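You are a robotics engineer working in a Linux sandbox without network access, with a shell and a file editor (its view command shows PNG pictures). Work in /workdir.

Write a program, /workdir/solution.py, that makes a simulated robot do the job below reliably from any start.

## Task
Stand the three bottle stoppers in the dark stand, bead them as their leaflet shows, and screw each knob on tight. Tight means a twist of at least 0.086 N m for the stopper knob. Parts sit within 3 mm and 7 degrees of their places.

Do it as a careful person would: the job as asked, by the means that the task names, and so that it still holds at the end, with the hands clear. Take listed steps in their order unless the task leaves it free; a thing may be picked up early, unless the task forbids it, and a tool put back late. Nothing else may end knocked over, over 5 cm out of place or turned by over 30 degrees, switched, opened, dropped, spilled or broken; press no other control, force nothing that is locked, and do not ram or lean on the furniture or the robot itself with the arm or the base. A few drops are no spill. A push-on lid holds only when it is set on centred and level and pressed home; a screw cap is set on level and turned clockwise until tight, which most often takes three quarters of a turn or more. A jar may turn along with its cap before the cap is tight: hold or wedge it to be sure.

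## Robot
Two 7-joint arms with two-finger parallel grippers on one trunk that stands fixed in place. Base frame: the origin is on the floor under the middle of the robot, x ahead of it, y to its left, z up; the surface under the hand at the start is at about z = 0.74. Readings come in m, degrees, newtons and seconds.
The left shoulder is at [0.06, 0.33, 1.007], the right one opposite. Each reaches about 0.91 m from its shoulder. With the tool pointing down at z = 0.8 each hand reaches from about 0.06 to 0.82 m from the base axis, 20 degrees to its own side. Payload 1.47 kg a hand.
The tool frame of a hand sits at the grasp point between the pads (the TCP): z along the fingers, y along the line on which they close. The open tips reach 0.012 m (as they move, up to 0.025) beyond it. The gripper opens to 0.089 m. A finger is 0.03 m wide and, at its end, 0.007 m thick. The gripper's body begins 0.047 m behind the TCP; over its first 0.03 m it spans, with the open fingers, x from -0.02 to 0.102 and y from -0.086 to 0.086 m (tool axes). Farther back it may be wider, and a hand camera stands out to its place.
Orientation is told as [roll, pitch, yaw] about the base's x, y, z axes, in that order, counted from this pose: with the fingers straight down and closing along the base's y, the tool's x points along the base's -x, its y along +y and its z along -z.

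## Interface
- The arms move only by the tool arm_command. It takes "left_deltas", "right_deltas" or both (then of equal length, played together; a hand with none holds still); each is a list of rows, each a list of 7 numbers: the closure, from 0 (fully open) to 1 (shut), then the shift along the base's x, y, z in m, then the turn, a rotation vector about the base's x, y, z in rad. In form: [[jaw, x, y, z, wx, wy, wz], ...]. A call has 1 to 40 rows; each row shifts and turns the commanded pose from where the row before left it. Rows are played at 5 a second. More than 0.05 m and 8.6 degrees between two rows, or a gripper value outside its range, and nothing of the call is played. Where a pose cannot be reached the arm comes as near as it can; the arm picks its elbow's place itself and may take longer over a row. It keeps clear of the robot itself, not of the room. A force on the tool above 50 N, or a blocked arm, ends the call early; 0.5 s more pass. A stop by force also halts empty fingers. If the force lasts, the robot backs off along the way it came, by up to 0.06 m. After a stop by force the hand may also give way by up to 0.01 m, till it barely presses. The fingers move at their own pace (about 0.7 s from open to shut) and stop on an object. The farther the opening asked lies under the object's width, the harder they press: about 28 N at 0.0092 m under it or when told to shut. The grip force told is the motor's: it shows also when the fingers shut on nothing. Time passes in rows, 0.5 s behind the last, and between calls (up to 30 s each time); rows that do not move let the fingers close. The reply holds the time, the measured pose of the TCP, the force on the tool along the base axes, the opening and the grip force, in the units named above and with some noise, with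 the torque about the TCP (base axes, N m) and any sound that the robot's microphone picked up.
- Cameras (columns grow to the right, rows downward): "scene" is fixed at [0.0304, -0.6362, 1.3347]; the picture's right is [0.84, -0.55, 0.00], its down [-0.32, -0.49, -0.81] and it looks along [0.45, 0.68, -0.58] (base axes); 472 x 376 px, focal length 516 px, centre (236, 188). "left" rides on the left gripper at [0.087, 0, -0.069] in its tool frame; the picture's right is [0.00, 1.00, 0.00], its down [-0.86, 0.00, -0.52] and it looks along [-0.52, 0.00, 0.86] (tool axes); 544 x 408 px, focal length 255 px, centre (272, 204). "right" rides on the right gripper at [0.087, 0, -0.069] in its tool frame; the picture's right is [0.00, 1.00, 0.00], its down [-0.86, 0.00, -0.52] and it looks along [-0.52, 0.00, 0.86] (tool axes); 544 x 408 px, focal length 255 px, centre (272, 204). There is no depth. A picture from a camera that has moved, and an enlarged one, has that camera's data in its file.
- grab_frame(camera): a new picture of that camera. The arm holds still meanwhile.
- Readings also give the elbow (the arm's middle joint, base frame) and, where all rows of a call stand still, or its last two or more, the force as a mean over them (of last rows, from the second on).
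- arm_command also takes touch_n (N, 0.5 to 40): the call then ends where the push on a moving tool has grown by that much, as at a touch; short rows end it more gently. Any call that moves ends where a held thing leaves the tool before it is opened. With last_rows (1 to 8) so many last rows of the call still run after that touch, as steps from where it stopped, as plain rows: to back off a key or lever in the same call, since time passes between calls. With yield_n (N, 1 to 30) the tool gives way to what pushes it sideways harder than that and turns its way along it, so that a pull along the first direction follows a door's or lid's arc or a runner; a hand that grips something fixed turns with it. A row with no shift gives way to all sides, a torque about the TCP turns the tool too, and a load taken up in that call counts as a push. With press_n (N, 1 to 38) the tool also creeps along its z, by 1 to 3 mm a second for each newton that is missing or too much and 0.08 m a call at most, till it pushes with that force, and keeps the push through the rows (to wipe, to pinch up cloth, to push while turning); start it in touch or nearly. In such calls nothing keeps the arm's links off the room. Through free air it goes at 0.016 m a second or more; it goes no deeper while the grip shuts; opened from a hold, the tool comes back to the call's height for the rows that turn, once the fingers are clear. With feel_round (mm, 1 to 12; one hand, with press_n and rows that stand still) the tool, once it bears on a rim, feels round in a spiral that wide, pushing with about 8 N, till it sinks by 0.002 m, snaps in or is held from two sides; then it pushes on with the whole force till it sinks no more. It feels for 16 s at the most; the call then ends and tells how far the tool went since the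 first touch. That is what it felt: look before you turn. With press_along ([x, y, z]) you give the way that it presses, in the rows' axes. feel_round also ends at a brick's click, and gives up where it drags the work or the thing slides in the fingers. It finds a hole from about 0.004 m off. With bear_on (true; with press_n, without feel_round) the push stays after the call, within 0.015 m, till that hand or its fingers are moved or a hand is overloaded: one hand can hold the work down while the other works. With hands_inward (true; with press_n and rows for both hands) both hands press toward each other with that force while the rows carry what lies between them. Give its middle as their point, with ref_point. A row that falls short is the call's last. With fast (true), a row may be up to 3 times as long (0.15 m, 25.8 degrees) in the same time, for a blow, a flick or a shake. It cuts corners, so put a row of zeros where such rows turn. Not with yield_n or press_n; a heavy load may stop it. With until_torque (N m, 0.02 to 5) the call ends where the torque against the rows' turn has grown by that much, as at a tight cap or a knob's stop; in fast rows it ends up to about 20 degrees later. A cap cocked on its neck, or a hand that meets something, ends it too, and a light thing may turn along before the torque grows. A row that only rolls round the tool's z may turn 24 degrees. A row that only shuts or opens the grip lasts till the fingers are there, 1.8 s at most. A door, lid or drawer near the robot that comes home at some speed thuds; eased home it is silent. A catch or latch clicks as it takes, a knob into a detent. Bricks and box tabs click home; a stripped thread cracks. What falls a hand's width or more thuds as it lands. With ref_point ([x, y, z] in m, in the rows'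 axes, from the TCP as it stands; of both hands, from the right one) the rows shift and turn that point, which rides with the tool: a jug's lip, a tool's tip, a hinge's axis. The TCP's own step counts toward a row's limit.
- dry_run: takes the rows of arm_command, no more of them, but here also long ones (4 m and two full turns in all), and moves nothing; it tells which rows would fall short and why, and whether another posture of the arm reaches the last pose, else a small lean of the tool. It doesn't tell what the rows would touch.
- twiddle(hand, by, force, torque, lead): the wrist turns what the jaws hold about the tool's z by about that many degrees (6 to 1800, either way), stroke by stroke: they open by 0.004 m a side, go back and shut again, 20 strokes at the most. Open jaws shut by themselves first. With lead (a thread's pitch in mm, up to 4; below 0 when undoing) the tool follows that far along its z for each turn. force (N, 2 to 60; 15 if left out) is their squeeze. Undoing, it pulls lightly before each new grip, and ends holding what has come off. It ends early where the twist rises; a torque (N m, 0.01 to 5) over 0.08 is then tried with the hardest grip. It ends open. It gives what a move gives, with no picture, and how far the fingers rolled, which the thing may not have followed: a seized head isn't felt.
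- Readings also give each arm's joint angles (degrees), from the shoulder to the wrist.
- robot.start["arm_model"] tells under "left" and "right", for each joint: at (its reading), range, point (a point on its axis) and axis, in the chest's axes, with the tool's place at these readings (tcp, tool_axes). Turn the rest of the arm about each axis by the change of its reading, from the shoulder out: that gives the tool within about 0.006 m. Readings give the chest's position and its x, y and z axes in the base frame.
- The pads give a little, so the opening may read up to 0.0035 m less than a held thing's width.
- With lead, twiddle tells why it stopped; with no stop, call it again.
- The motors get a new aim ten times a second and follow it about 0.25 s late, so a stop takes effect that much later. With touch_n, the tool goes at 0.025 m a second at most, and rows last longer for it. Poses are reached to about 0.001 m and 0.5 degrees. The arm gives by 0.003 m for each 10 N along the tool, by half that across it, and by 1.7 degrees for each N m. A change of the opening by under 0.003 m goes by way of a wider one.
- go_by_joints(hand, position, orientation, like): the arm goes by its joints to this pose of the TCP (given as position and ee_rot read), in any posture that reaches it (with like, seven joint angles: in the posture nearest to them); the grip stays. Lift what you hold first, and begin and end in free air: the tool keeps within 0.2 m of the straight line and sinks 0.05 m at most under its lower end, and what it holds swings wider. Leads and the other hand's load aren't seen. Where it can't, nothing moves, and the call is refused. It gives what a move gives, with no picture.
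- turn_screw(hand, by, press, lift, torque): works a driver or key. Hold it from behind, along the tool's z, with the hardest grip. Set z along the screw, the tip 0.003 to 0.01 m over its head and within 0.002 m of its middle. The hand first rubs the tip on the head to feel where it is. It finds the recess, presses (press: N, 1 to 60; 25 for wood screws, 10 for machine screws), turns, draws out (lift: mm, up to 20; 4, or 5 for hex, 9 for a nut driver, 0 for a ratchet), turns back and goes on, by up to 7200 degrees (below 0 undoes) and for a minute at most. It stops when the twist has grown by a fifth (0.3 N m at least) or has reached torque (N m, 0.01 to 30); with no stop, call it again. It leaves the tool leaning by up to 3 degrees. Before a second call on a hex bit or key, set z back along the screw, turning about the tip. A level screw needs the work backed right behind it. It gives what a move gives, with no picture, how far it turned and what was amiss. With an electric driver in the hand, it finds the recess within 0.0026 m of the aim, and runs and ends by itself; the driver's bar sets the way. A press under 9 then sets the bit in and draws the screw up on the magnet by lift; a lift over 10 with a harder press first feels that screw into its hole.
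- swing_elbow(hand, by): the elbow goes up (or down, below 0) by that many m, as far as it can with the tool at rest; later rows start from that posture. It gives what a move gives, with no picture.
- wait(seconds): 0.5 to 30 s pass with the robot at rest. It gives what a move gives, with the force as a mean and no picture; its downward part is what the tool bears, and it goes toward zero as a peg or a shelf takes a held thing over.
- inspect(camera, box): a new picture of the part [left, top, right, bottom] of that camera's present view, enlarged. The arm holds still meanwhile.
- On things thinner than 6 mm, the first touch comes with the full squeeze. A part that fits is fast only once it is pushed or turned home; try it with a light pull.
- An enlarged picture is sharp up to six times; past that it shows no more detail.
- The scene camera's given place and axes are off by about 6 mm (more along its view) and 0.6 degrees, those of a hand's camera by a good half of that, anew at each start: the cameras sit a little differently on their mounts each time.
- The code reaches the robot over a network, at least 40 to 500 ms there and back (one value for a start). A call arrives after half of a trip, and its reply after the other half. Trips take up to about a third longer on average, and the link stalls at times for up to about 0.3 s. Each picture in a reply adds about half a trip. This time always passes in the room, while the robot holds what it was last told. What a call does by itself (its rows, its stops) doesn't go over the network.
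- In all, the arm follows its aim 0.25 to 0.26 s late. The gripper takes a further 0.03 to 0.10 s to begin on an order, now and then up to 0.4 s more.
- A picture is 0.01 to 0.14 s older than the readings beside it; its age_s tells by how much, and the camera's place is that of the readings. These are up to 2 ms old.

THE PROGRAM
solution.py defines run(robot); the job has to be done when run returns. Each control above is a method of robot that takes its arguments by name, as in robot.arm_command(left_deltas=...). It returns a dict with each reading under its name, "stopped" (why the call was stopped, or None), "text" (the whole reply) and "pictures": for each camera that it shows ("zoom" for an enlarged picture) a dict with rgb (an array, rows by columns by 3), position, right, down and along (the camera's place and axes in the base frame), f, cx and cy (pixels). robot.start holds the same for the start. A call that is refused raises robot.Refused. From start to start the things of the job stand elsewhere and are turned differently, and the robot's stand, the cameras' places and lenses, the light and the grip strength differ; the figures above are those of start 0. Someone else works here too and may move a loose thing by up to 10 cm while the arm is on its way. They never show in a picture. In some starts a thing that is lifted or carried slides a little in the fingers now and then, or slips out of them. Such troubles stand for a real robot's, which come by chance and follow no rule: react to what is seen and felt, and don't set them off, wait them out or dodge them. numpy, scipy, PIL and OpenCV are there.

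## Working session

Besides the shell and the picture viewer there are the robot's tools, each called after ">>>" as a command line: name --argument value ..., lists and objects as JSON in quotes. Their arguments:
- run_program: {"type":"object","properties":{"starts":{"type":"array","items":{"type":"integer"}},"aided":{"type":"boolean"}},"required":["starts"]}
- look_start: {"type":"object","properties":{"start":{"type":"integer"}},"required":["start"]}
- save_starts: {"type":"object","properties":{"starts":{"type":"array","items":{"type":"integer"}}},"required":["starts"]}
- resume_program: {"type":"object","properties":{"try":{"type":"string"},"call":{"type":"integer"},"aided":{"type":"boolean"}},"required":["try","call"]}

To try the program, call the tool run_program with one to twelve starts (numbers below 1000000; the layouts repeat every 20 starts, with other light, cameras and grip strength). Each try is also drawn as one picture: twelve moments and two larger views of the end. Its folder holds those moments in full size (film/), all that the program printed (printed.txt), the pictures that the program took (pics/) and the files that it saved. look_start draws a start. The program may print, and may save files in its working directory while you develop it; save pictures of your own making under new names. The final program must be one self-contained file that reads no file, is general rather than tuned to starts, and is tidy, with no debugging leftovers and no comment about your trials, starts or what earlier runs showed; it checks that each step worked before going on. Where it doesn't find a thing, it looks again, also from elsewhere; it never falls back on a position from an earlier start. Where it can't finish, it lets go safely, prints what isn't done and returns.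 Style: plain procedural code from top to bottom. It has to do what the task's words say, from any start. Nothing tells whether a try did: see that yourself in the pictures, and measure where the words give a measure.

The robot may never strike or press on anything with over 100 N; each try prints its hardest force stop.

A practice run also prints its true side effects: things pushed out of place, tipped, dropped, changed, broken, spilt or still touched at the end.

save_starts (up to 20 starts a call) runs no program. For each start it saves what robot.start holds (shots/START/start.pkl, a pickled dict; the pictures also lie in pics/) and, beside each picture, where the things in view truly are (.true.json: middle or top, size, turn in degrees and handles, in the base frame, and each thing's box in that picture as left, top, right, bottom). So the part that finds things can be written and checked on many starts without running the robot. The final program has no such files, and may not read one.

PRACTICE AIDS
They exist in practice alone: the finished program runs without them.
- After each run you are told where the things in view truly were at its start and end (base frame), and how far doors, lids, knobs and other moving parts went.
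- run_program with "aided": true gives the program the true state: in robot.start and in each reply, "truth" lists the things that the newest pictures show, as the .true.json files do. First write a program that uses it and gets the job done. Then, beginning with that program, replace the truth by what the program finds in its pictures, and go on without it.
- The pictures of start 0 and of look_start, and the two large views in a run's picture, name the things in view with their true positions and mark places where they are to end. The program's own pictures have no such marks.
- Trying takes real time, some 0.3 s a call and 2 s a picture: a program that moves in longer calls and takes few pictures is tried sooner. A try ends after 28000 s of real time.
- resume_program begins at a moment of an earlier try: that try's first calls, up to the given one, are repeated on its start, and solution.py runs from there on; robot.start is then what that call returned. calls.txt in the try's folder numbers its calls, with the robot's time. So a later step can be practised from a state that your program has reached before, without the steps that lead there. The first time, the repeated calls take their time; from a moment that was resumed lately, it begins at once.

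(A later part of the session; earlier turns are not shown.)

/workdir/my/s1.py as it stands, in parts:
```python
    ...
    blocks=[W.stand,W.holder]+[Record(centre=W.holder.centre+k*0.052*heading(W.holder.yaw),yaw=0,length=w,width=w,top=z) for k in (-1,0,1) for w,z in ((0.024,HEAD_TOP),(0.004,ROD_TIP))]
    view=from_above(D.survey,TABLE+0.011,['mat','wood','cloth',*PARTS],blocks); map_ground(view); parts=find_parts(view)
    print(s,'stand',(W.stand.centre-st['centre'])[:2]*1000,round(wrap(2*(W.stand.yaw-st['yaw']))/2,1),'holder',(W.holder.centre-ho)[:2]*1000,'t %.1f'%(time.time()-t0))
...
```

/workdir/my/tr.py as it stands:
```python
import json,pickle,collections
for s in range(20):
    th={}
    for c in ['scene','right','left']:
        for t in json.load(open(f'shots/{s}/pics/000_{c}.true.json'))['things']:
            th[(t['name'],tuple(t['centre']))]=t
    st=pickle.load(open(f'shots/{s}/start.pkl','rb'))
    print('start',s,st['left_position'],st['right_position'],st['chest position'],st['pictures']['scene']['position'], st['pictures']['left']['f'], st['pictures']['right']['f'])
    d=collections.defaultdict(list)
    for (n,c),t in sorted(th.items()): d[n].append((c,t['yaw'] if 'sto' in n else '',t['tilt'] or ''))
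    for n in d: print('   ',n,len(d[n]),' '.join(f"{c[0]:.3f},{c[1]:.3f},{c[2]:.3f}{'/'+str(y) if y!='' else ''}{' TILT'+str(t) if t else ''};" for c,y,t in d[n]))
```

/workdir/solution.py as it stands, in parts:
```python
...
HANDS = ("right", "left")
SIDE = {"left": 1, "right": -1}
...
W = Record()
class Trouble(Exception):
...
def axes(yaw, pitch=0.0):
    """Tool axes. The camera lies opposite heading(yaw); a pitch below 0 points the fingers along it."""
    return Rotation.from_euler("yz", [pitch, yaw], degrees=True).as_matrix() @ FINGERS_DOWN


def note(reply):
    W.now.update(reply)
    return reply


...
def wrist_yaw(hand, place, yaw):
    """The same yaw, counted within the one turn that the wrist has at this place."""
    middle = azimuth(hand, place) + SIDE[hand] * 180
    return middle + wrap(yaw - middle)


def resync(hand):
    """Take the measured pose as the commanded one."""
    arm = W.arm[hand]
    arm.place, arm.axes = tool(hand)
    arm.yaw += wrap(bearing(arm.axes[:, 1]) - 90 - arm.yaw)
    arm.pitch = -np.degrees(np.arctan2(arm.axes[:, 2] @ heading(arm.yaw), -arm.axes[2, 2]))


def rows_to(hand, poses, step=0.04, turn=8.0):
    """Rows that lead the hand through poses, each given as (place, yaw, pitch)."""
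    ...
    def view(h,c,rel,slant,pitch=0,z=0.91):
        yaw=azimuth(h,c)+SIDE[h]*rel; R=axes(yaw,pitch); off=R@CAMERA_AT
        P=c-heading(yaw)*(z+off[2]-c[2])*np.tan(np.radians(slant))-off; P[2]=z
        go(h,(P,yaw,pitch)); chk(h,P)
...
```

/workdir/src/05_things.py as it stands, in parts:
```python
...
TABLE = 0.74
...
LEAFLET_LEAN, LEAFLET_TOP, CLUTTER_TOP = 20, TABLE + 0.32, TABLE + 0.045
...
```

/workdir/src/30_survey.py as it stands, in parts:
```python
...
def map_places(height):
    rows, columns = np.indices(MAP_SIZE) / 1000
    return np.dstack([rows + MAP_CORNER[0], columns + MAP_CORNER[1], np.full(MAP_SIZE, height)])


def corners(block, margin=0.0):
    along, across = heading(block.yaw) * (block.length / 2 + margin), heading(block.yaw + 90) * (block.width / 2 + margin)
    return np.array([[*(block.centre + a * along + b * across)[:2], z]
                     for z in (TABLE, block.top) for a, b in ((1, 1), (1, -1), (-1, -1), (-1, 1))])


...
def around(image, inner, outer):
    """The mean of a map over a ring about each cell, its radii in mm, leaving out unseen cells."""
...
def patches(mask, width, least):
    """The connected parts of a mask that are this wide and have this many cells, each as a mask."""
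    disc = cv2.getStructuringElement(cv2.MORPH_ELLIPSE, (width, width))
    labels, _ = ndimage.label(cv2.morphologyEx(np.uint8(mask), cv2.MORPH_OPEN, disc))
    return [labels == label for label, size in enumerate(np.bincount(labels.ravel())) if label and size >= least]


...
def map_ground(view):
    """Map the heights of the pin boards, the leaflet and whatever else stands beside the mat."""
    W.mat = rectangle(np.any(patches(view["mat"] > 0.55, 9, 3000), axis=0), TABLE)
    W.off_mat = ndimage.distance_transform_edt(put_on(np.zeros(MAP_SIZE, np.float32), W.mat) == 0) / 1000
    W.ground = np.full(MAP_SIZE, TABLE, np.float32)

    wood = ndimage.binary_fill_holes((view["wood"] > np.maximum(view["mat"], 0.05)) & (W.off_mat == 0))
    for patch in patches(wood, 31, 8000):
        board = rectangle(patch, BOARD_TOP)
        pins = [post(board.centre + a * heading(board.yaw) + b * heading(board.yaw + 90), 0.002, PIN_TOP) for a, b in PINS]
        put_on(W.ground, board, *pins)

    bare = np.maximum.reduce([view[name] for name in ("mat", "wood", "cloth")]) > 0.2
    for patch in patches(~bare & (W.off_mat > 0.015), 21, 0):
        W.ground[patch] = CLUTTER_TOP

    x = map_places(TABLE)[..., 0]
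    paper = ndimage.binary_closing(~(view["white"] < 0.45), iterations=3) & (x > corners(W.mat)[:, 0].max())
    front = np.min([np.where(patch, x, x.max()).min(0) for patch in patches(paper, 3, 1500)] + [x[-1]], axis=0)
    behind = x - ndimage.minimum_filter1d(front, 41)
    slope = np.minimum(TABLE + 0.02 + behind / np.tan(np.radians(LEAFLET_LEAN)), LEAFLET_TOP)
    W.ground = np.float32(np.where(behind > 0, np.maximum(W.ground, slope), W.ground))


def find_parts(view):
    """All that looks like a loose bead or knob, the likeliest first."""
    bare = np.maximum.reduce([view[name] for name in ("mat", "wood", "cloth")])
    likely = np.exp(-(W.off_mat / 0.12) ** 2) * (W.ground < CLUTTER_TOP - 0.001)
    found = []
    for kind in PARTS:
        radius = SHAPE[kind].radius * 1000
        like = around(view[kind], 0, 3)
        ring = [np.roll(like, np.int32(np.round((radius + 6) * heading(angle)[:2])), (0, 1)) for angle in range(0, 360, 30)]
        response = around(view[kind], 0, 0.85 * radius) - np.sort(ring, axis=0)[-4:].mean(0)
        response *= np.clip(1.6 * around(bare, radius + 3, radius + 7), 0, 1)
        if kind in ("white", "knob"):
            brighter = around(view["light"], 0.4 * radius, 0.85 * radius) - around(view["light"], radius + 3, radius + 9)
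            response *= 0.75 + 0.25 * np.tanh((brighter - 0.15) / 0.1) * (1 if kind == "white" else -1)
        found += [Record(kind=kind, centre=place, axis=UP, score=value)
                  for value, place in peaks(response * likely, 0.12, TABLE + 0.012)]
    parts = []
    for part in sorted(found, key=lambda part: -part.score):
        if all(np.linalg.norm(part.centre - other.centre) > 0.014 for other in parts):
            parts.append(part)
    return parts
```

View /workdir/my/a.png

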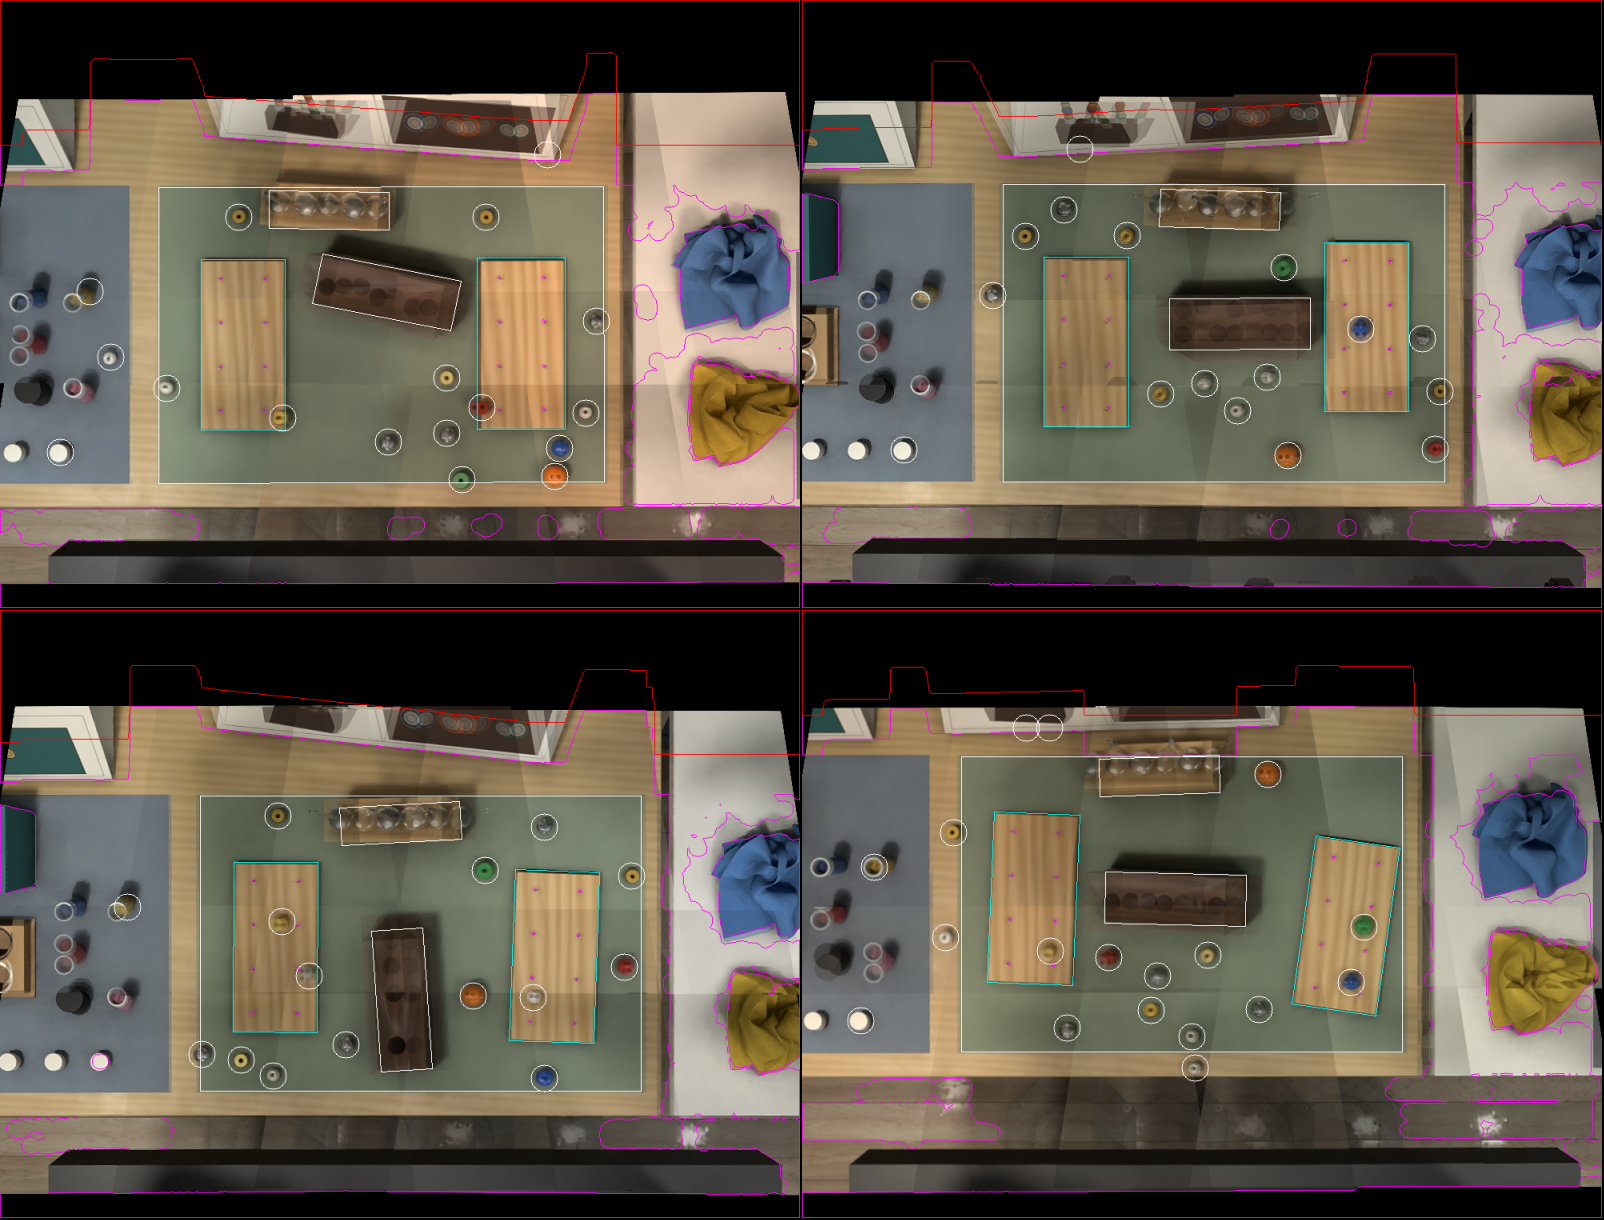

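```bash
cd /workdir && wc -l src/*.py && cat src/05_things.py && sed -n '/^def fit/,$p' src/20_pictures.py
```

```text
   31 src/00_head.py
   47 src/05_things.py
   95 src/10_motion.py
  157 src/20_pictures.py
  149 src/30_survey.py
  479 total


# ---------------------------------------------------------------- the things of the job

TABLE = 0.74
STAND = Record(length=0.176, width=0.064, top=TABLE + 0.052, spacing=0.058)
HOLDER = Record(length=0.15, width=0.047, top=TABLE + 0.052, spacing=0.052)

BOARD_TOP, PIN_TOP = TABLE + 0.009, TABLE + 0.016
HEAD_TOP, ROD_TIP = TABLE + 0.066, TABLE + 0.127      # of a standing stopper
LEAFLET_LEAN, LEAFLET_TOP, CLUTTER_TOP = 20, TABLE + 0.32, TABLE + 0.045
PINS = list(itertools.product((-0.0825, -0.0275, 0.0275, 0.0825), (-0.028, 0.028)))
MAP_CORNER, MAP_SIZE = np.array([0.1, -0.48]), (760, 1000)

# Red over green and blue over green, as logarithms.
COLOUR = {"wood": (0.15, -0.25), "mat": (-0.09, -0.08), "cloth": (-0.09, 0.15), "stand": (0.26, -0.14), "white": (0.0, 0.01),
          "knob": (-0.01, 0.04), "gold": (0.18, -0.62), "orange": (0.6, -1.0), "red": (1.05, -0.1),
          "green": (-0.68, -0.5), "blue": (-0.5, 0.67)}


def turned(profile, creases=(), mouths=()):
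    """A turned shape from (radius, height) pairs in mm, bottom first.

    Creases are the numbers of the pairs that show as a line; mouths are circles in its end faces.
    """
    profile = np.array(profile) / 1000
    return Record(profile=profile, creases=creases, mouths=np.reshape(mouths, (-1, 2)) / 1000,
                  radius=profile[:, 0].max(), height=np.ptp(profile[:, 1]))


def bead(diameter, height, face):
    """A bead whose side is an arc between two flat faces of this diameter."""
    arc = 2 * np.arctan2(diameter - face, height)
    angles = np.linspace(-arc, arc, 9)
    side = np.c_[diameter / 2 - height / 2 * (1 - np.cos(angles)) / np.sin(arc), height / 2 * np.sin(angles) / np.sin(arc)]
    mouths = [(radius, end * (height / 2 - sunk)) for end in (-1, 1) for radius, sunk in ((3.3, 0), (2.4, 0.9))]
    return turned([(0, -height / 2), *side, (0, height / 2)], (1, 9), mouths)


SHAPE = {"gold": bead(17.9, 10, 16), "white": bead(16.1, 14, 10.4), "blue": bead(21.9, 20, 7),
         "orange": bead(27.8, 26, 7), "green": bead(23.5, 12, 18.8), "red": bead(18.4, 22, 14),
         "knob": turned([(0, -8), (5.7, -8), (5.7, -4.7), (8.8, -4.6), (8.8, 4.3), (5, 7.6), (4.5, 8), (0, 8)],
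                        (1, 3, 4, 5, 6), [(2, -8)]),
         "stopper": turned([(0, -14), (12.3, -14), (12.3, -2.4), (1.9, 0), (1.9, 52.2), (1.91, 60), (0.8, 61), (0, 61)],
                           (2, 4, 6))}
PARTS = [kind for kind in SHAPE if kind != "stopper"]
HOLE = turned([(0, 0), (9.5, 0), (0, 0.01)])
def fit(shape, pictures, centre, ways, slack, tilt=0.0, frame=np.eye(3)):
    """Where a shape is in the pictures, with a score from 0 to 1.

    It is sought within slack of the centre along the frame's axes, with its own axis along one of
    the ways; tilt tells how far it may turn from that about the frame's axes.
    """
    slack, tilt = np.ones(3) * slack, np.radians(np.ones(3) * tilt)
    counts = np.ceil(slack / 0.001).astype(int)
    grid = np.array(list(itertools.product(*[np.arange(-n, n + 1) / max(n, 1) for n in counts]))) * slack @ frame.T
    found = []
    for way in ways:
        score = scores(shape, pictures, centre, way, grid, np.zeros((1, 3)), 0)
        found.append(Record(centre=centre + grid[score.argmax()], axis=np.array(way), score=score.max()))
    found = sorted(found, key=lambda pose: -pose.score)[:5]
    random = np.random.default_rng(0)
    for pose in found:
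        for count, scale in enumerate(0.78 ** np.arange(14)):
            steps = scale * random.standard_normal((150, 6)) * np.r_[np.minimum(slack, 0.001), tilt]
            shifts, turns = steps[:, :3] @ frame.T, steps[:, 3:] @ frame.T
            score = scores(shape, pictures, pose.centre, pose.axis, shifts, turns, int(count > 2))
            best = np.argsort(score)[-6:]
            pose.centre = pose.centre + shifts[best].mean(0)
            pose.axis = Rotation.from_rotvec(turns[best].mean(0)).apply(pose.axis)
            pose.score = score[best].mean()
    return max(found, key=lambda pose: pose.score)
```

```bash
cd /workdir && python - <<'E'
s=open('src/30_survey.py').read()
a=s.index('    bare = np.maximum.reduce([view[name] for name in ("mat", "wood", "cloth")]) > 0.2'); b=s.index('    behind = x -')
s=s[:a]+'''    bare = ndimage.binary_opening(view["bare"] > 0.6, iterations=2)
    for patch in patches(ndimage.binary_fill_holes(bare) & ~bare & (W.off_mat > 0.02), 9, 0):
        W.ground[patch] = CLUTTER_TOP

    x = map_places(TABLE)[..., 0]
    paper = ndimage.binary_closing(view["white"] > 0.45, iterations=3) & (x > corners(W.mat)[:, 0].max())
    last_seen = np.where(np.isfinite(view["white"]), x, corners(W.mat)[:, 0].max()).max(0)
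    front = np.min([np.where(patch, x, 1).min(0) for patch in patches(paper, 3, 600)] + [last_seen], axis=0)
'''+s[b:]
s=s.replace('''    bare = np.maximum.reduce([view[name] for name in ("mat", "wood", "cloth")])
    likely = np.exp(-(W.off_mat / 0.12) ** 2) * (W.ground < CLUTTER_TOP - 0.001)
''','''    likely = np.exp(-(W.off_mat / 0.12) ** 2) * ~ndimage.binary_dilation(W.leaflet, iterations=4)
''').replace('around(bare, radius','around(view["bare"], radius')
s=s.replace("    W.ground = np.float32(np.where(behind > 0,","    W.leaflet = behind > 0\n    W.ground = np.float32(np.where(W.leaflet,")
open('src/30_survey.py','w').write(s)
s=open('src/05_things.py').read().replace('TABLE + 0.045','TABLE + 0.055'); open('src/05_things.py','w').write(s)
s=open('my/s1.py').read().replace("map_ground(view);","view['bare']=np.maximum.reduce([view[n] for n in ('mat','wood','cloth')]); map_ground(view);"); open('my/s1.py','w').write(s)
E
python my/tr.py | grep -E "stand" | awk '{print NR-1, $5}' | tr '\n' ' '; cd my; python s1.py 49 42 | cut -c1-80
cd ..; cat > my/e.py <<'E'
def run(robot):
    W.robot=robot; W.now={}; note(robot.start)
    W.shoulder={h:np.array(robot.start['arm_model'][h]['point'][0])+robot.start['chest position'] for h in HANDS}
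    W.arm={h:Record(jaw=0,yaw=0) for h in HANDS}
    for h in HANDS:
        P=np.array([0.33,SIDE[h]*0.42,1.1]); yaw=wrist_yaw(h,P,180)
        note(robot.go_by_joints(hand=h,position=P.tolist(),orientation=[0,0,180],like=[SIDE[h]*20,-35,0,125,0,90,0])); W.arm[h].yaw=yaw; resync(h)
    shown=set()
    for c in ([0.32,0.0],[0.39,-0.05],[0.5,0.05]):
      for h in HANDS:
        out=[]
        for yaw in (-120,-90,-60,-25,0,25,60,90,120):
            R=axes(yaw,-55); P=np.array([*c,0.8075])-R[:,2]*0.022; y=wrist_yaw(h,P,yaw); Q=P-0.06*R[:,2]
            rows=rows_to(h,[([*Q[:2],0.95],y,-55),(Q,y,-55),(P,y,-55)],0.3,30)
            r=robot.dry_run(**{h+'_deltas':[[float(v) for v in row] for row in rows]})
            k=''.join(ch for ch in r['text'] if not ch.isdigit())[-90:]
            if k not in shown and len(shown)<6: shown.add(k); print({a:b for a,b in r.items() if a!='text' and not a.startswith(('left_','right_','chest'))},r['text'][:900])
            out.append((yaw,len(r['text']),'other posture' in r['text']))
        print(c,h,out)
E
cat src/*.py my/e.py > solution.py
```

```text
0 0.391,-0.024,0.766/-98.0; 1 0.405,-0.043,0.766/-91.0; 2 0.500,0.049,0.766/-92.0; 3 0.414,0.000,0.766/-35.0; 4 0.380,0.034,0.766/91.0; 5 0.459,-0.057,0.766/-93.0; 6 0.322,-0.019,0.766/0.0; 7 0.372,0.016,0.766/3.0; 8 0.450,0.059,0.766/-91.0; 9 0.497,0.035,0.766/-102.0; 10 0.471,0.077,0.766/-94.0; 11 0.448,0.061,0.766/-90.0; 12 0.509,0.054,0.766/-93.0; 13 0.493,0.033,0.766/-86.0; 14 0.394,0.076,0.766/-80.0; 15 0.435,-0.046,0.766/89.0; 16 0.357,0.129,0.766/11.0; 17 0.457,-0.027,0.766/-89.0; 18 0.506,0.090,0.766/80.0; 19 0.452,-0.042,0.766/-96.0; 49 stand [-3.  1.] 0.9 holder [-2.17 -1.33] t 13.8
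    wh 0.82(4), go 0.77(2), go 0.75(1), wh 0.72(3), bl 0.66(2), kn 0.63?[0.31,0.
42 stand [-2.   3.5] 1.0 holder [-2.   2.5] t 11.9
    go 0.78(2), go 0.75(0), wh 0.73(2), wh 0.65(1), kn 0.63?[0.36,-0.05], wh 0.5
```

>>> run_program --starts '[0]' --aided true

```text
start 0: the program ran to its end; ended at 25 s after 56 calls; force stops 0; side effects: none; picture: runs/018_start0/film.png
truly, at the start (base frame, m): dark stopper stand middle [0.391, -0.024, 0.766], turned -98.0 degrees; bottle stopper middle [0.486, 0.039, 0.807], turned -94.0 degrees; gold disc bead middle [0.302, 0.132, 0.745], turned -10.0 degrees; blue ball bead middle [0.333, -0.27, 0.75], turned 160.0 degrees; gold disc bead middle [0.427, 0.276, 0.754], turned 28.0 degrees; white ball bead middle [0.442, -0.264, 0.747], turned -90.0 degrees; bottle stopper middle [0.482, -0.013, 0.807], turned -94.0 degrees; white ball bead middle [0.312, -0.085, 0.747], turned 117.0 degrees; orange ball bead middle [0.552, -0.178, 0.753], turned 108.0 degrees; white ball bead middle [0.26, 0.085, 0.747], turned 79.0 degrees; bottle stopper middle [0.479, -0.065, 0.807], turned -94.0 degrees; green ring bead middle [0.297, -0.006, 0.746], turned -90.0 degrees; gold disc bead middle [0.3, 0.2, 0.745], turned -123.0 degrees; red barrel bead middle [0.422, -0.192, 0.76], turned 138.0 degrees; gold disc bead middle [0.24, 0.04, 0.745], turned 37.0 degrees; stopper knob middle [0.573, -0.064, 0.748], turned 5.0 degrees
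truly, at the end (base frame, m): dark stopper stand middle [0.391, -0.024, 0.766], turned -98.0 degrees; bottle stopper middle [0.486, 0.039, 0.807], turned -94.0 degrees; gold disc bead middle [0.302, 0.132, 0.745], turned -10.0 degrees; blue ball bead middle [0.333, -0.27, 0.75], turned 160.0 degrees; gold disc bead middle [0.427, 0.276, 0.754], turned 28.0 degrees; white ball bead middle [0.442, -0.264, 0.747], turned -90.0 degrees; bottle stopper middle [0.482, -0.013, 0.807], turned -94.0 degrees; white ball bead middle [0.312, -0.085, 0.747], turned 117.0 degrees; orange ball bead middle [0.552, -0.178, 0.753], turned 108.0 degrees; white ball bead middle [0.26, 0.085, 0.747], turned 79.0 degrees; bottle stopper middle [0.479, -0.065, 0.807], turned -94.0 degrees; green ring bead middle [0.297, -0.006, 0.746], turned -90.0 degrees; gold disc bead middle [0.3, 0.2, 0.745], turned -123.0 degrees; red barrel bead middle [0.422, -0.192, 0.76], turned 138.0 degrees; gold disc bead middle [0.24, 0.04, 0.745], turned 37.0 degrees; stopper knob middle [0.573, -0.064, 0.748], turned 5.0 degrees
 {'name': 'blue ball bead', 'centre': [0.333, -0.27, 0.75], 'size': [0.022, 0.022, 0.02], 'yaw': 160.0, 'tilt': 0, 'foot_top_z': [0.74, 0.76]}, {'name': 'gold disc bead', 'centre': [0.427, 0.276, 0.754], 'size': [0.018, 0.018, 0.01], 'yaw': 28.0, 'tilt': 0, 'foot_top_z': [0.749, 0.759]}, {'name': 'white ball bead', 'centre': [0.442, -0.264, 0.747], 'size': [0.016, 0.016, 0.014], 'yaw': -90.0, 'tilt': 0, 'foot_top_z': [0.74, 0.754]}, {'name': 'bottle stopper', 'centre': [0.482, -0.013, 0.807], 'size': [0.025, 0.025, 0.12], 'yaw': -94.0, 'tilt': 0, 'foot_top_z': [0.747, 0.867]}, {'name': 'white ball bead', 'centre': [0.312, -0.085, 0.747], 'size': [0.016, 0.016, 0.014], 'yaw': 117.0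, 'tilt': 0, 'foot_top_z': [0.74, 0.754]}, {'name': 'orange ball bead', 'centre': [0.552, -0.178, 0.753], 'size': [0.028, 0.028, 0.026], 'yaw': 108.0, 'tilt': 0, 'foot_top_z': [0.74, 0.766]}, {'name': 'white ball bead', 'centre': [0.26, 0.085, 0.747], 'size': [0.016, 0.016, 0.014], 'yaw': 79.0, 'tilt': 0, 'foot_top_z': [0.74, 0.754]}, {'name': 'bottle stopper', 'centre': [0.479, -0.065, 0.807], 'size': [0.025, 0.025, 0.12], 'yaw': -94.0, 'tilt': 0, 'foot_top_z': [0.747, 0.867]}, {'name': 'green ring bead', 'centre': [0.297, -0.006, 0.746], 'size': [0.024, 0.024, 0.012], 'yaw': -90.0, 'tilt': 0, 'foot_top_z': [0.74, 0.752]}, {'name': 'gold disc bead', 'centre': [0.3, 0.2, 0.745], 'size': [0.018, 0.018, 0.01], 'yaw': -123.0, 'tilt': 0, 'foot_top_z': [0.74, 0.75]}, {'name': 'red barrel bead', 'centre': [0.422, -0.192, 0.76], 'size': [0.019, 0.019, 0.022], 'yaw': 138.0, 'tilt': 0, 'foot_top_z': [0.749, 0.771]}, {'name': 'gold disc bead', 'centre': [0.24, 0.04, 0.745], 'size': [0.018, 0.018, 0.01], 'yaw': 37.0, 'tilt': 0, 'foot_top_z': [0.74, 0.75]}, {'name': 'stopper knob', 'centre': [0.573, -0.064, 0.748], 'size': [0.018, 0.018, 0.016], 'yaw': 5.0, 'tilt': 0, 'foot_top_z': [0.74, 0.756]}], 'pictures': {}} right hand would fall short: row 4, 5, 6 (row 4: the arm is stretched; short by 0.12 m and 22.0 degrees; no clear posture reaches the last pose from here; it does with the tool turned by [30.0, 0.0, 0.0] degrees about the base axes)
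[0.5, 0.05] right [(-120, 154, False), (-90, 232, False), (-60, 21, False), (-25, 21, False), (0, 21, False), (25, 21, False), (60, 21, False), (90, 21, False), (120, 21, False)]
[0.5, 0.05] left [(-120, 21, False), (-90, 21, False), (-60, 21, False), (-25, 21, False), (0, 21, False), (25, 21, False), (60, 21, False), (90, 147, True), (120, 237, False)]
```

```bash
cd /workdir && ls && wc -l src/*.py my/*.py && cat src/00_head.py src/05_things.py src/10_motion.py
```

```text
my
pics
runs
shots
solution.py
src
start0
   31 src/00_head.py
   47 src/05_things.py
   95 src/10_motion.py
  157 src/20_pictures.py
  150 src/30_survey.py
   31 my/c1.py
   20 my/c2.py
    7 my/c3.py
   21 my/c4.py
   18 my/d.py
   19 my/e.py
   16 my/h.py
   10 my/k2.py
   12 my/k3.py
   33 my/kin.py
   50 my/lib0.py
    8 my/mont.py
   33 my/p1.py
   24 my/p2.py
   22 my/s1.py
   22 my/s2.py
   13 my/sheet.py
   29 my/stack.py
   11 my/tr.py
   24 my/w.py
  903 total
"""Stand three bottle stoppers in the dark stand, bead them and screw their knobs tight.

Lengths are in metres and angles in degrees, in the robot's base frame unless told otherwise.
"""
import itertools
from types import SimpleNamespace as Record

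import cv2
import numpy as np
from scipy import ndimage
from scipy.optimize import least_squares
from scipy.spatial.distance import cdist
from scipy.spatial.transform import Rotation

HANDS = ("right", "left")
SIDE = {"left": 1, "right": -1}
OTHER = {"left": "right", "right": "left"}
UP = np.array([0.0, 0.0, 1.0])
FINGERS_DOWN = np.diag([-1.0, 1.0, -1.0])
FULL_OPENING = 0.089
TIP_REACH = 0.0253          # the finger ends beyond the TCP when they hold a small thing
CAMERA_AT = np.array([0.087, 0.0, -0.069])
CAMERA_AXES = np.array([[0.0, 1.0, 0.0], [-0.856, 0.0, -0.517], [-0.517, 0.0, 0.856]]).T

# All that is known while the job runs; run() fills it.
W = Record()


class Trouble(Exception):
    """A step cannot be done."""



# ---------------------------------------------------------------- the things of the job

TABLE = 0.74
STAND = Record(length=0.176, width=0.064, top=TABLE + 0.052, spacing=0.058)
HOLDER = Record(length=0.15, width=0.047, top=TABLE + 0.052, spacing=0.052)

BOARD_TOP, PIN_TOP = TABLE + 0.009, TABLE + 0.016
HEAD_TOP, ROD_TIP = TABLE + 0.066, TABLE + 0.127      # of a standing stopper
LEAFLET_LEAN, LEAFLET_TOP, CLUTTER_TOP = 20, TABLE + 0.32, TABLE + 0.055
PINS = list(itertools.product((-0.0825, -0.0275, 0.0275, 0.0825), (-0.028, 0.028)))
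MAP_CORNER, MAP_SIZE = np.array([0.1, -0.48]), (760, 1000)

# Red over green and blue over green, as logarithms.
COLOUR = {"wood": (0.15, -0.25), "mat": (-0.09, -0.08), "cloth": (-0.09, 0.15), "stand": (0.26, -0.14), "white": (0.0, 0.01),
          "knob": (-0.01, 0.04), "gold": (0.18, -0.62), "orange": (0.6, -1.0), "red": (1.05, -0.1),
          "green": (-0.68, -0.5), "blue": (-0.5, 0.67)}


def turned(profile, creases=(), mouths=()):
    """A turned shape from (radius, height) pairs in mm, bottom first.

    Creases are the numbers of the pairs that show as a line; mouths are circles in its end faces.
    """
    profile = np.array(profile) / 1000
    return Record(profile=profile, creases=creases, mouths=np.reshape(mouths, (-1, 2)) / 1000,
                  radius=profile[:, 0].max(), height=np.ptp(profile[:, 1]))


def bead(diameter, height, face):
    """A bead whose side is an arc between two flat faces of this diameter."""
    arc = 2 * np.arctan2(diameter - face, height)
    angles = np.linspace(-arc, arc, 9)
    side = np.c_[diameter / 2 - height / 2 * (1 - np.cos(angles)) / np.sin(arc), height / 2 * np.sin(angles) / np.sin(arc)]
    mouths = [(radius, end * (height / 2 - sunk)) for end in (-1, 1) for radius, sunk in ((3.3, 0), (2.4, 0.9))]
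    return turned([(0, -height / 2), *side, (0, height / 2)], (1, 9), mouths)


SHAPE = {"gold": bead(17.9, 10, 16), "white": bead(16.1, 14, 10.4), "blue": bead(21.9, 20, 7),
         "orange": bead(27.8, 26, 7), "green": bead(23.5, 12, 18.8), "red": bead(18.4, 22, 14),
         "knob": turned([(0, -8), (5.7, -8), (5.7, -4.7), (8.8, -4.6), (8.8, 4.3), (5, 7.6), (4.5, 8), (0, 8)],
                        (1, 3, 4, 5, 6), [(2, -8)]),
         "stopper": turned([(0, -14), (12.3, -14), (12.3, -2.4), (1.9, 0), (1.9, 52.2), (1.91, 60), (0.8, 61), (0, 61)],
                           (2, 4, 6))}
PARTS = [kind for kind in SHAPE if kind != "stopper"]
HOLE = turned([(0, 0), (9.5, 0), (0, 0.01)])

# ---------------------------------------------------------------- moving the arms

def unit(v):
    return v / max(np.linalg.norm(v), 1e-12)


def heading(angle):
    """The level unit vector at this angle from the base's x."""
    return np.array([np.cos(np.radians(angle)), np.sin(np.radians(angle)), 0.0])


def bearing(v):
    return np.degrees(np.arctan2(v[1], v[0]))


def wrap(angle):
    return (angle + 180) % 360 - 180


def axes(yaw, pitch=0.0):
    """Tool axes. The camera lies opposite heading(yaw); a pitch below 0 points the fingers along it."""
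    return Rotation.from_euler("yz", [pitch, yaw], degrees=True).as_matrix() @ FINGERS_DOWN


def note(reply):
    W.now.update(reply)
    return reply


def tool(hand):
    """The measured place and axes of a hand."""
    turn = Rotation.from_euler("xyz", W.now[hand + "_ee_rot"], degrees=True).as_matrix()
    return np.array(W.now[hand + "_position"]), turn @ FINGERS_DOWN


def opening(hand):
    return W.now[hand + "_gripper_width"]


def azimuth(hand, place):
    """The direction in which a place lies from the hand's shoulder."""
    return bearing(np.asarray(place) - W.shoulder[hand])


def wrist_yaw(hand, place, yaw):
    """The same yaw, counted within the one turn that the wrist has at this place."""
    middle = azimuth(hand, place) + SIDE[hand] * 180
    return middle + wrap(yaw - middle)


def resync(hand):
    """Take the measured pose as the commanded one."""
    arm = W.arm[hand]
    arm.place, arm.axes = tool(hand)
    arm.yaw += wrap(bearing(arm.axes[:, 1]) - 90 - arm.yaw)
    arm.pitch = -np.degrees(np.arctan2(arm.axes[:, 2] @ heading(arm.yaw), -arm.axes[2, 2]))


def rows_to(hand, poses, step=0.04, turn=8.0):
    """Rows that lead the hand through poses, each given as (place, yaw, pitch)."""
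    arm = W.arm[hand]
    place, frame, yaw, pitch = arm.place, arm.axes, arm.yaw, arm.pitch
    rows = []
    for to_place, to_yaw, to_pitch in poses:
        shift = np.asarray(to_place) - place
        swing = np.hypot(to_yaw - yaw, to_pitch - pitch)
        count = max(1, int(np.ceil(max(np.linalg.norm(shift) / step, swing / turn))))
        for part in np.arange(1, count + 1) / count:
            after = axes(yaw + part * (to_yaw - yaw), pitch + part * (to_pitch - pitch))
            rows.append([arm.jaw, *(shift / count), *Rotation.from_matrix(after @ frame.T).as_rotvec()])
            frame = after
        place, yaw, pitch = place + shift, to_yaw, to_pitch
    return rows


def play(hand, rows, **options):
    """Play rows on one hand and keep its commanded pose. Returns why they were stopped, or None."""
    arm = W.arm[hand]
    for first in range(0, len(rows), 40):
        batch = [[float(value) for value in row] for row in rows[first:first + 40]]
        reply = note(W.robot.arm_command(**{hand + "_deltas": batch}, **options))
        for row in batch:
            arm.place = arm.place + row[1:4]
            arm.axes = Rotation.from_rotvec(row[4:]).as_matrix() @ arm.axes
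            arm.yaw += wrap(bearing(arm.axes[:, 1]) - 90 - arm.yaw)
            arm.pitch = -np.degrees(np.arctan2(arm.axes[:, 2] @ heading(arm.yaw), -arm.axes[2, 2]))
        if reply["stopped"]:
            resync(hand)
            return reply["stopped"]
    return None


def go(hand, *poses, step=0.04, turn=8.0, **options):
    return play(hand, rows_to(hand, poses, step, turn), **options)
```

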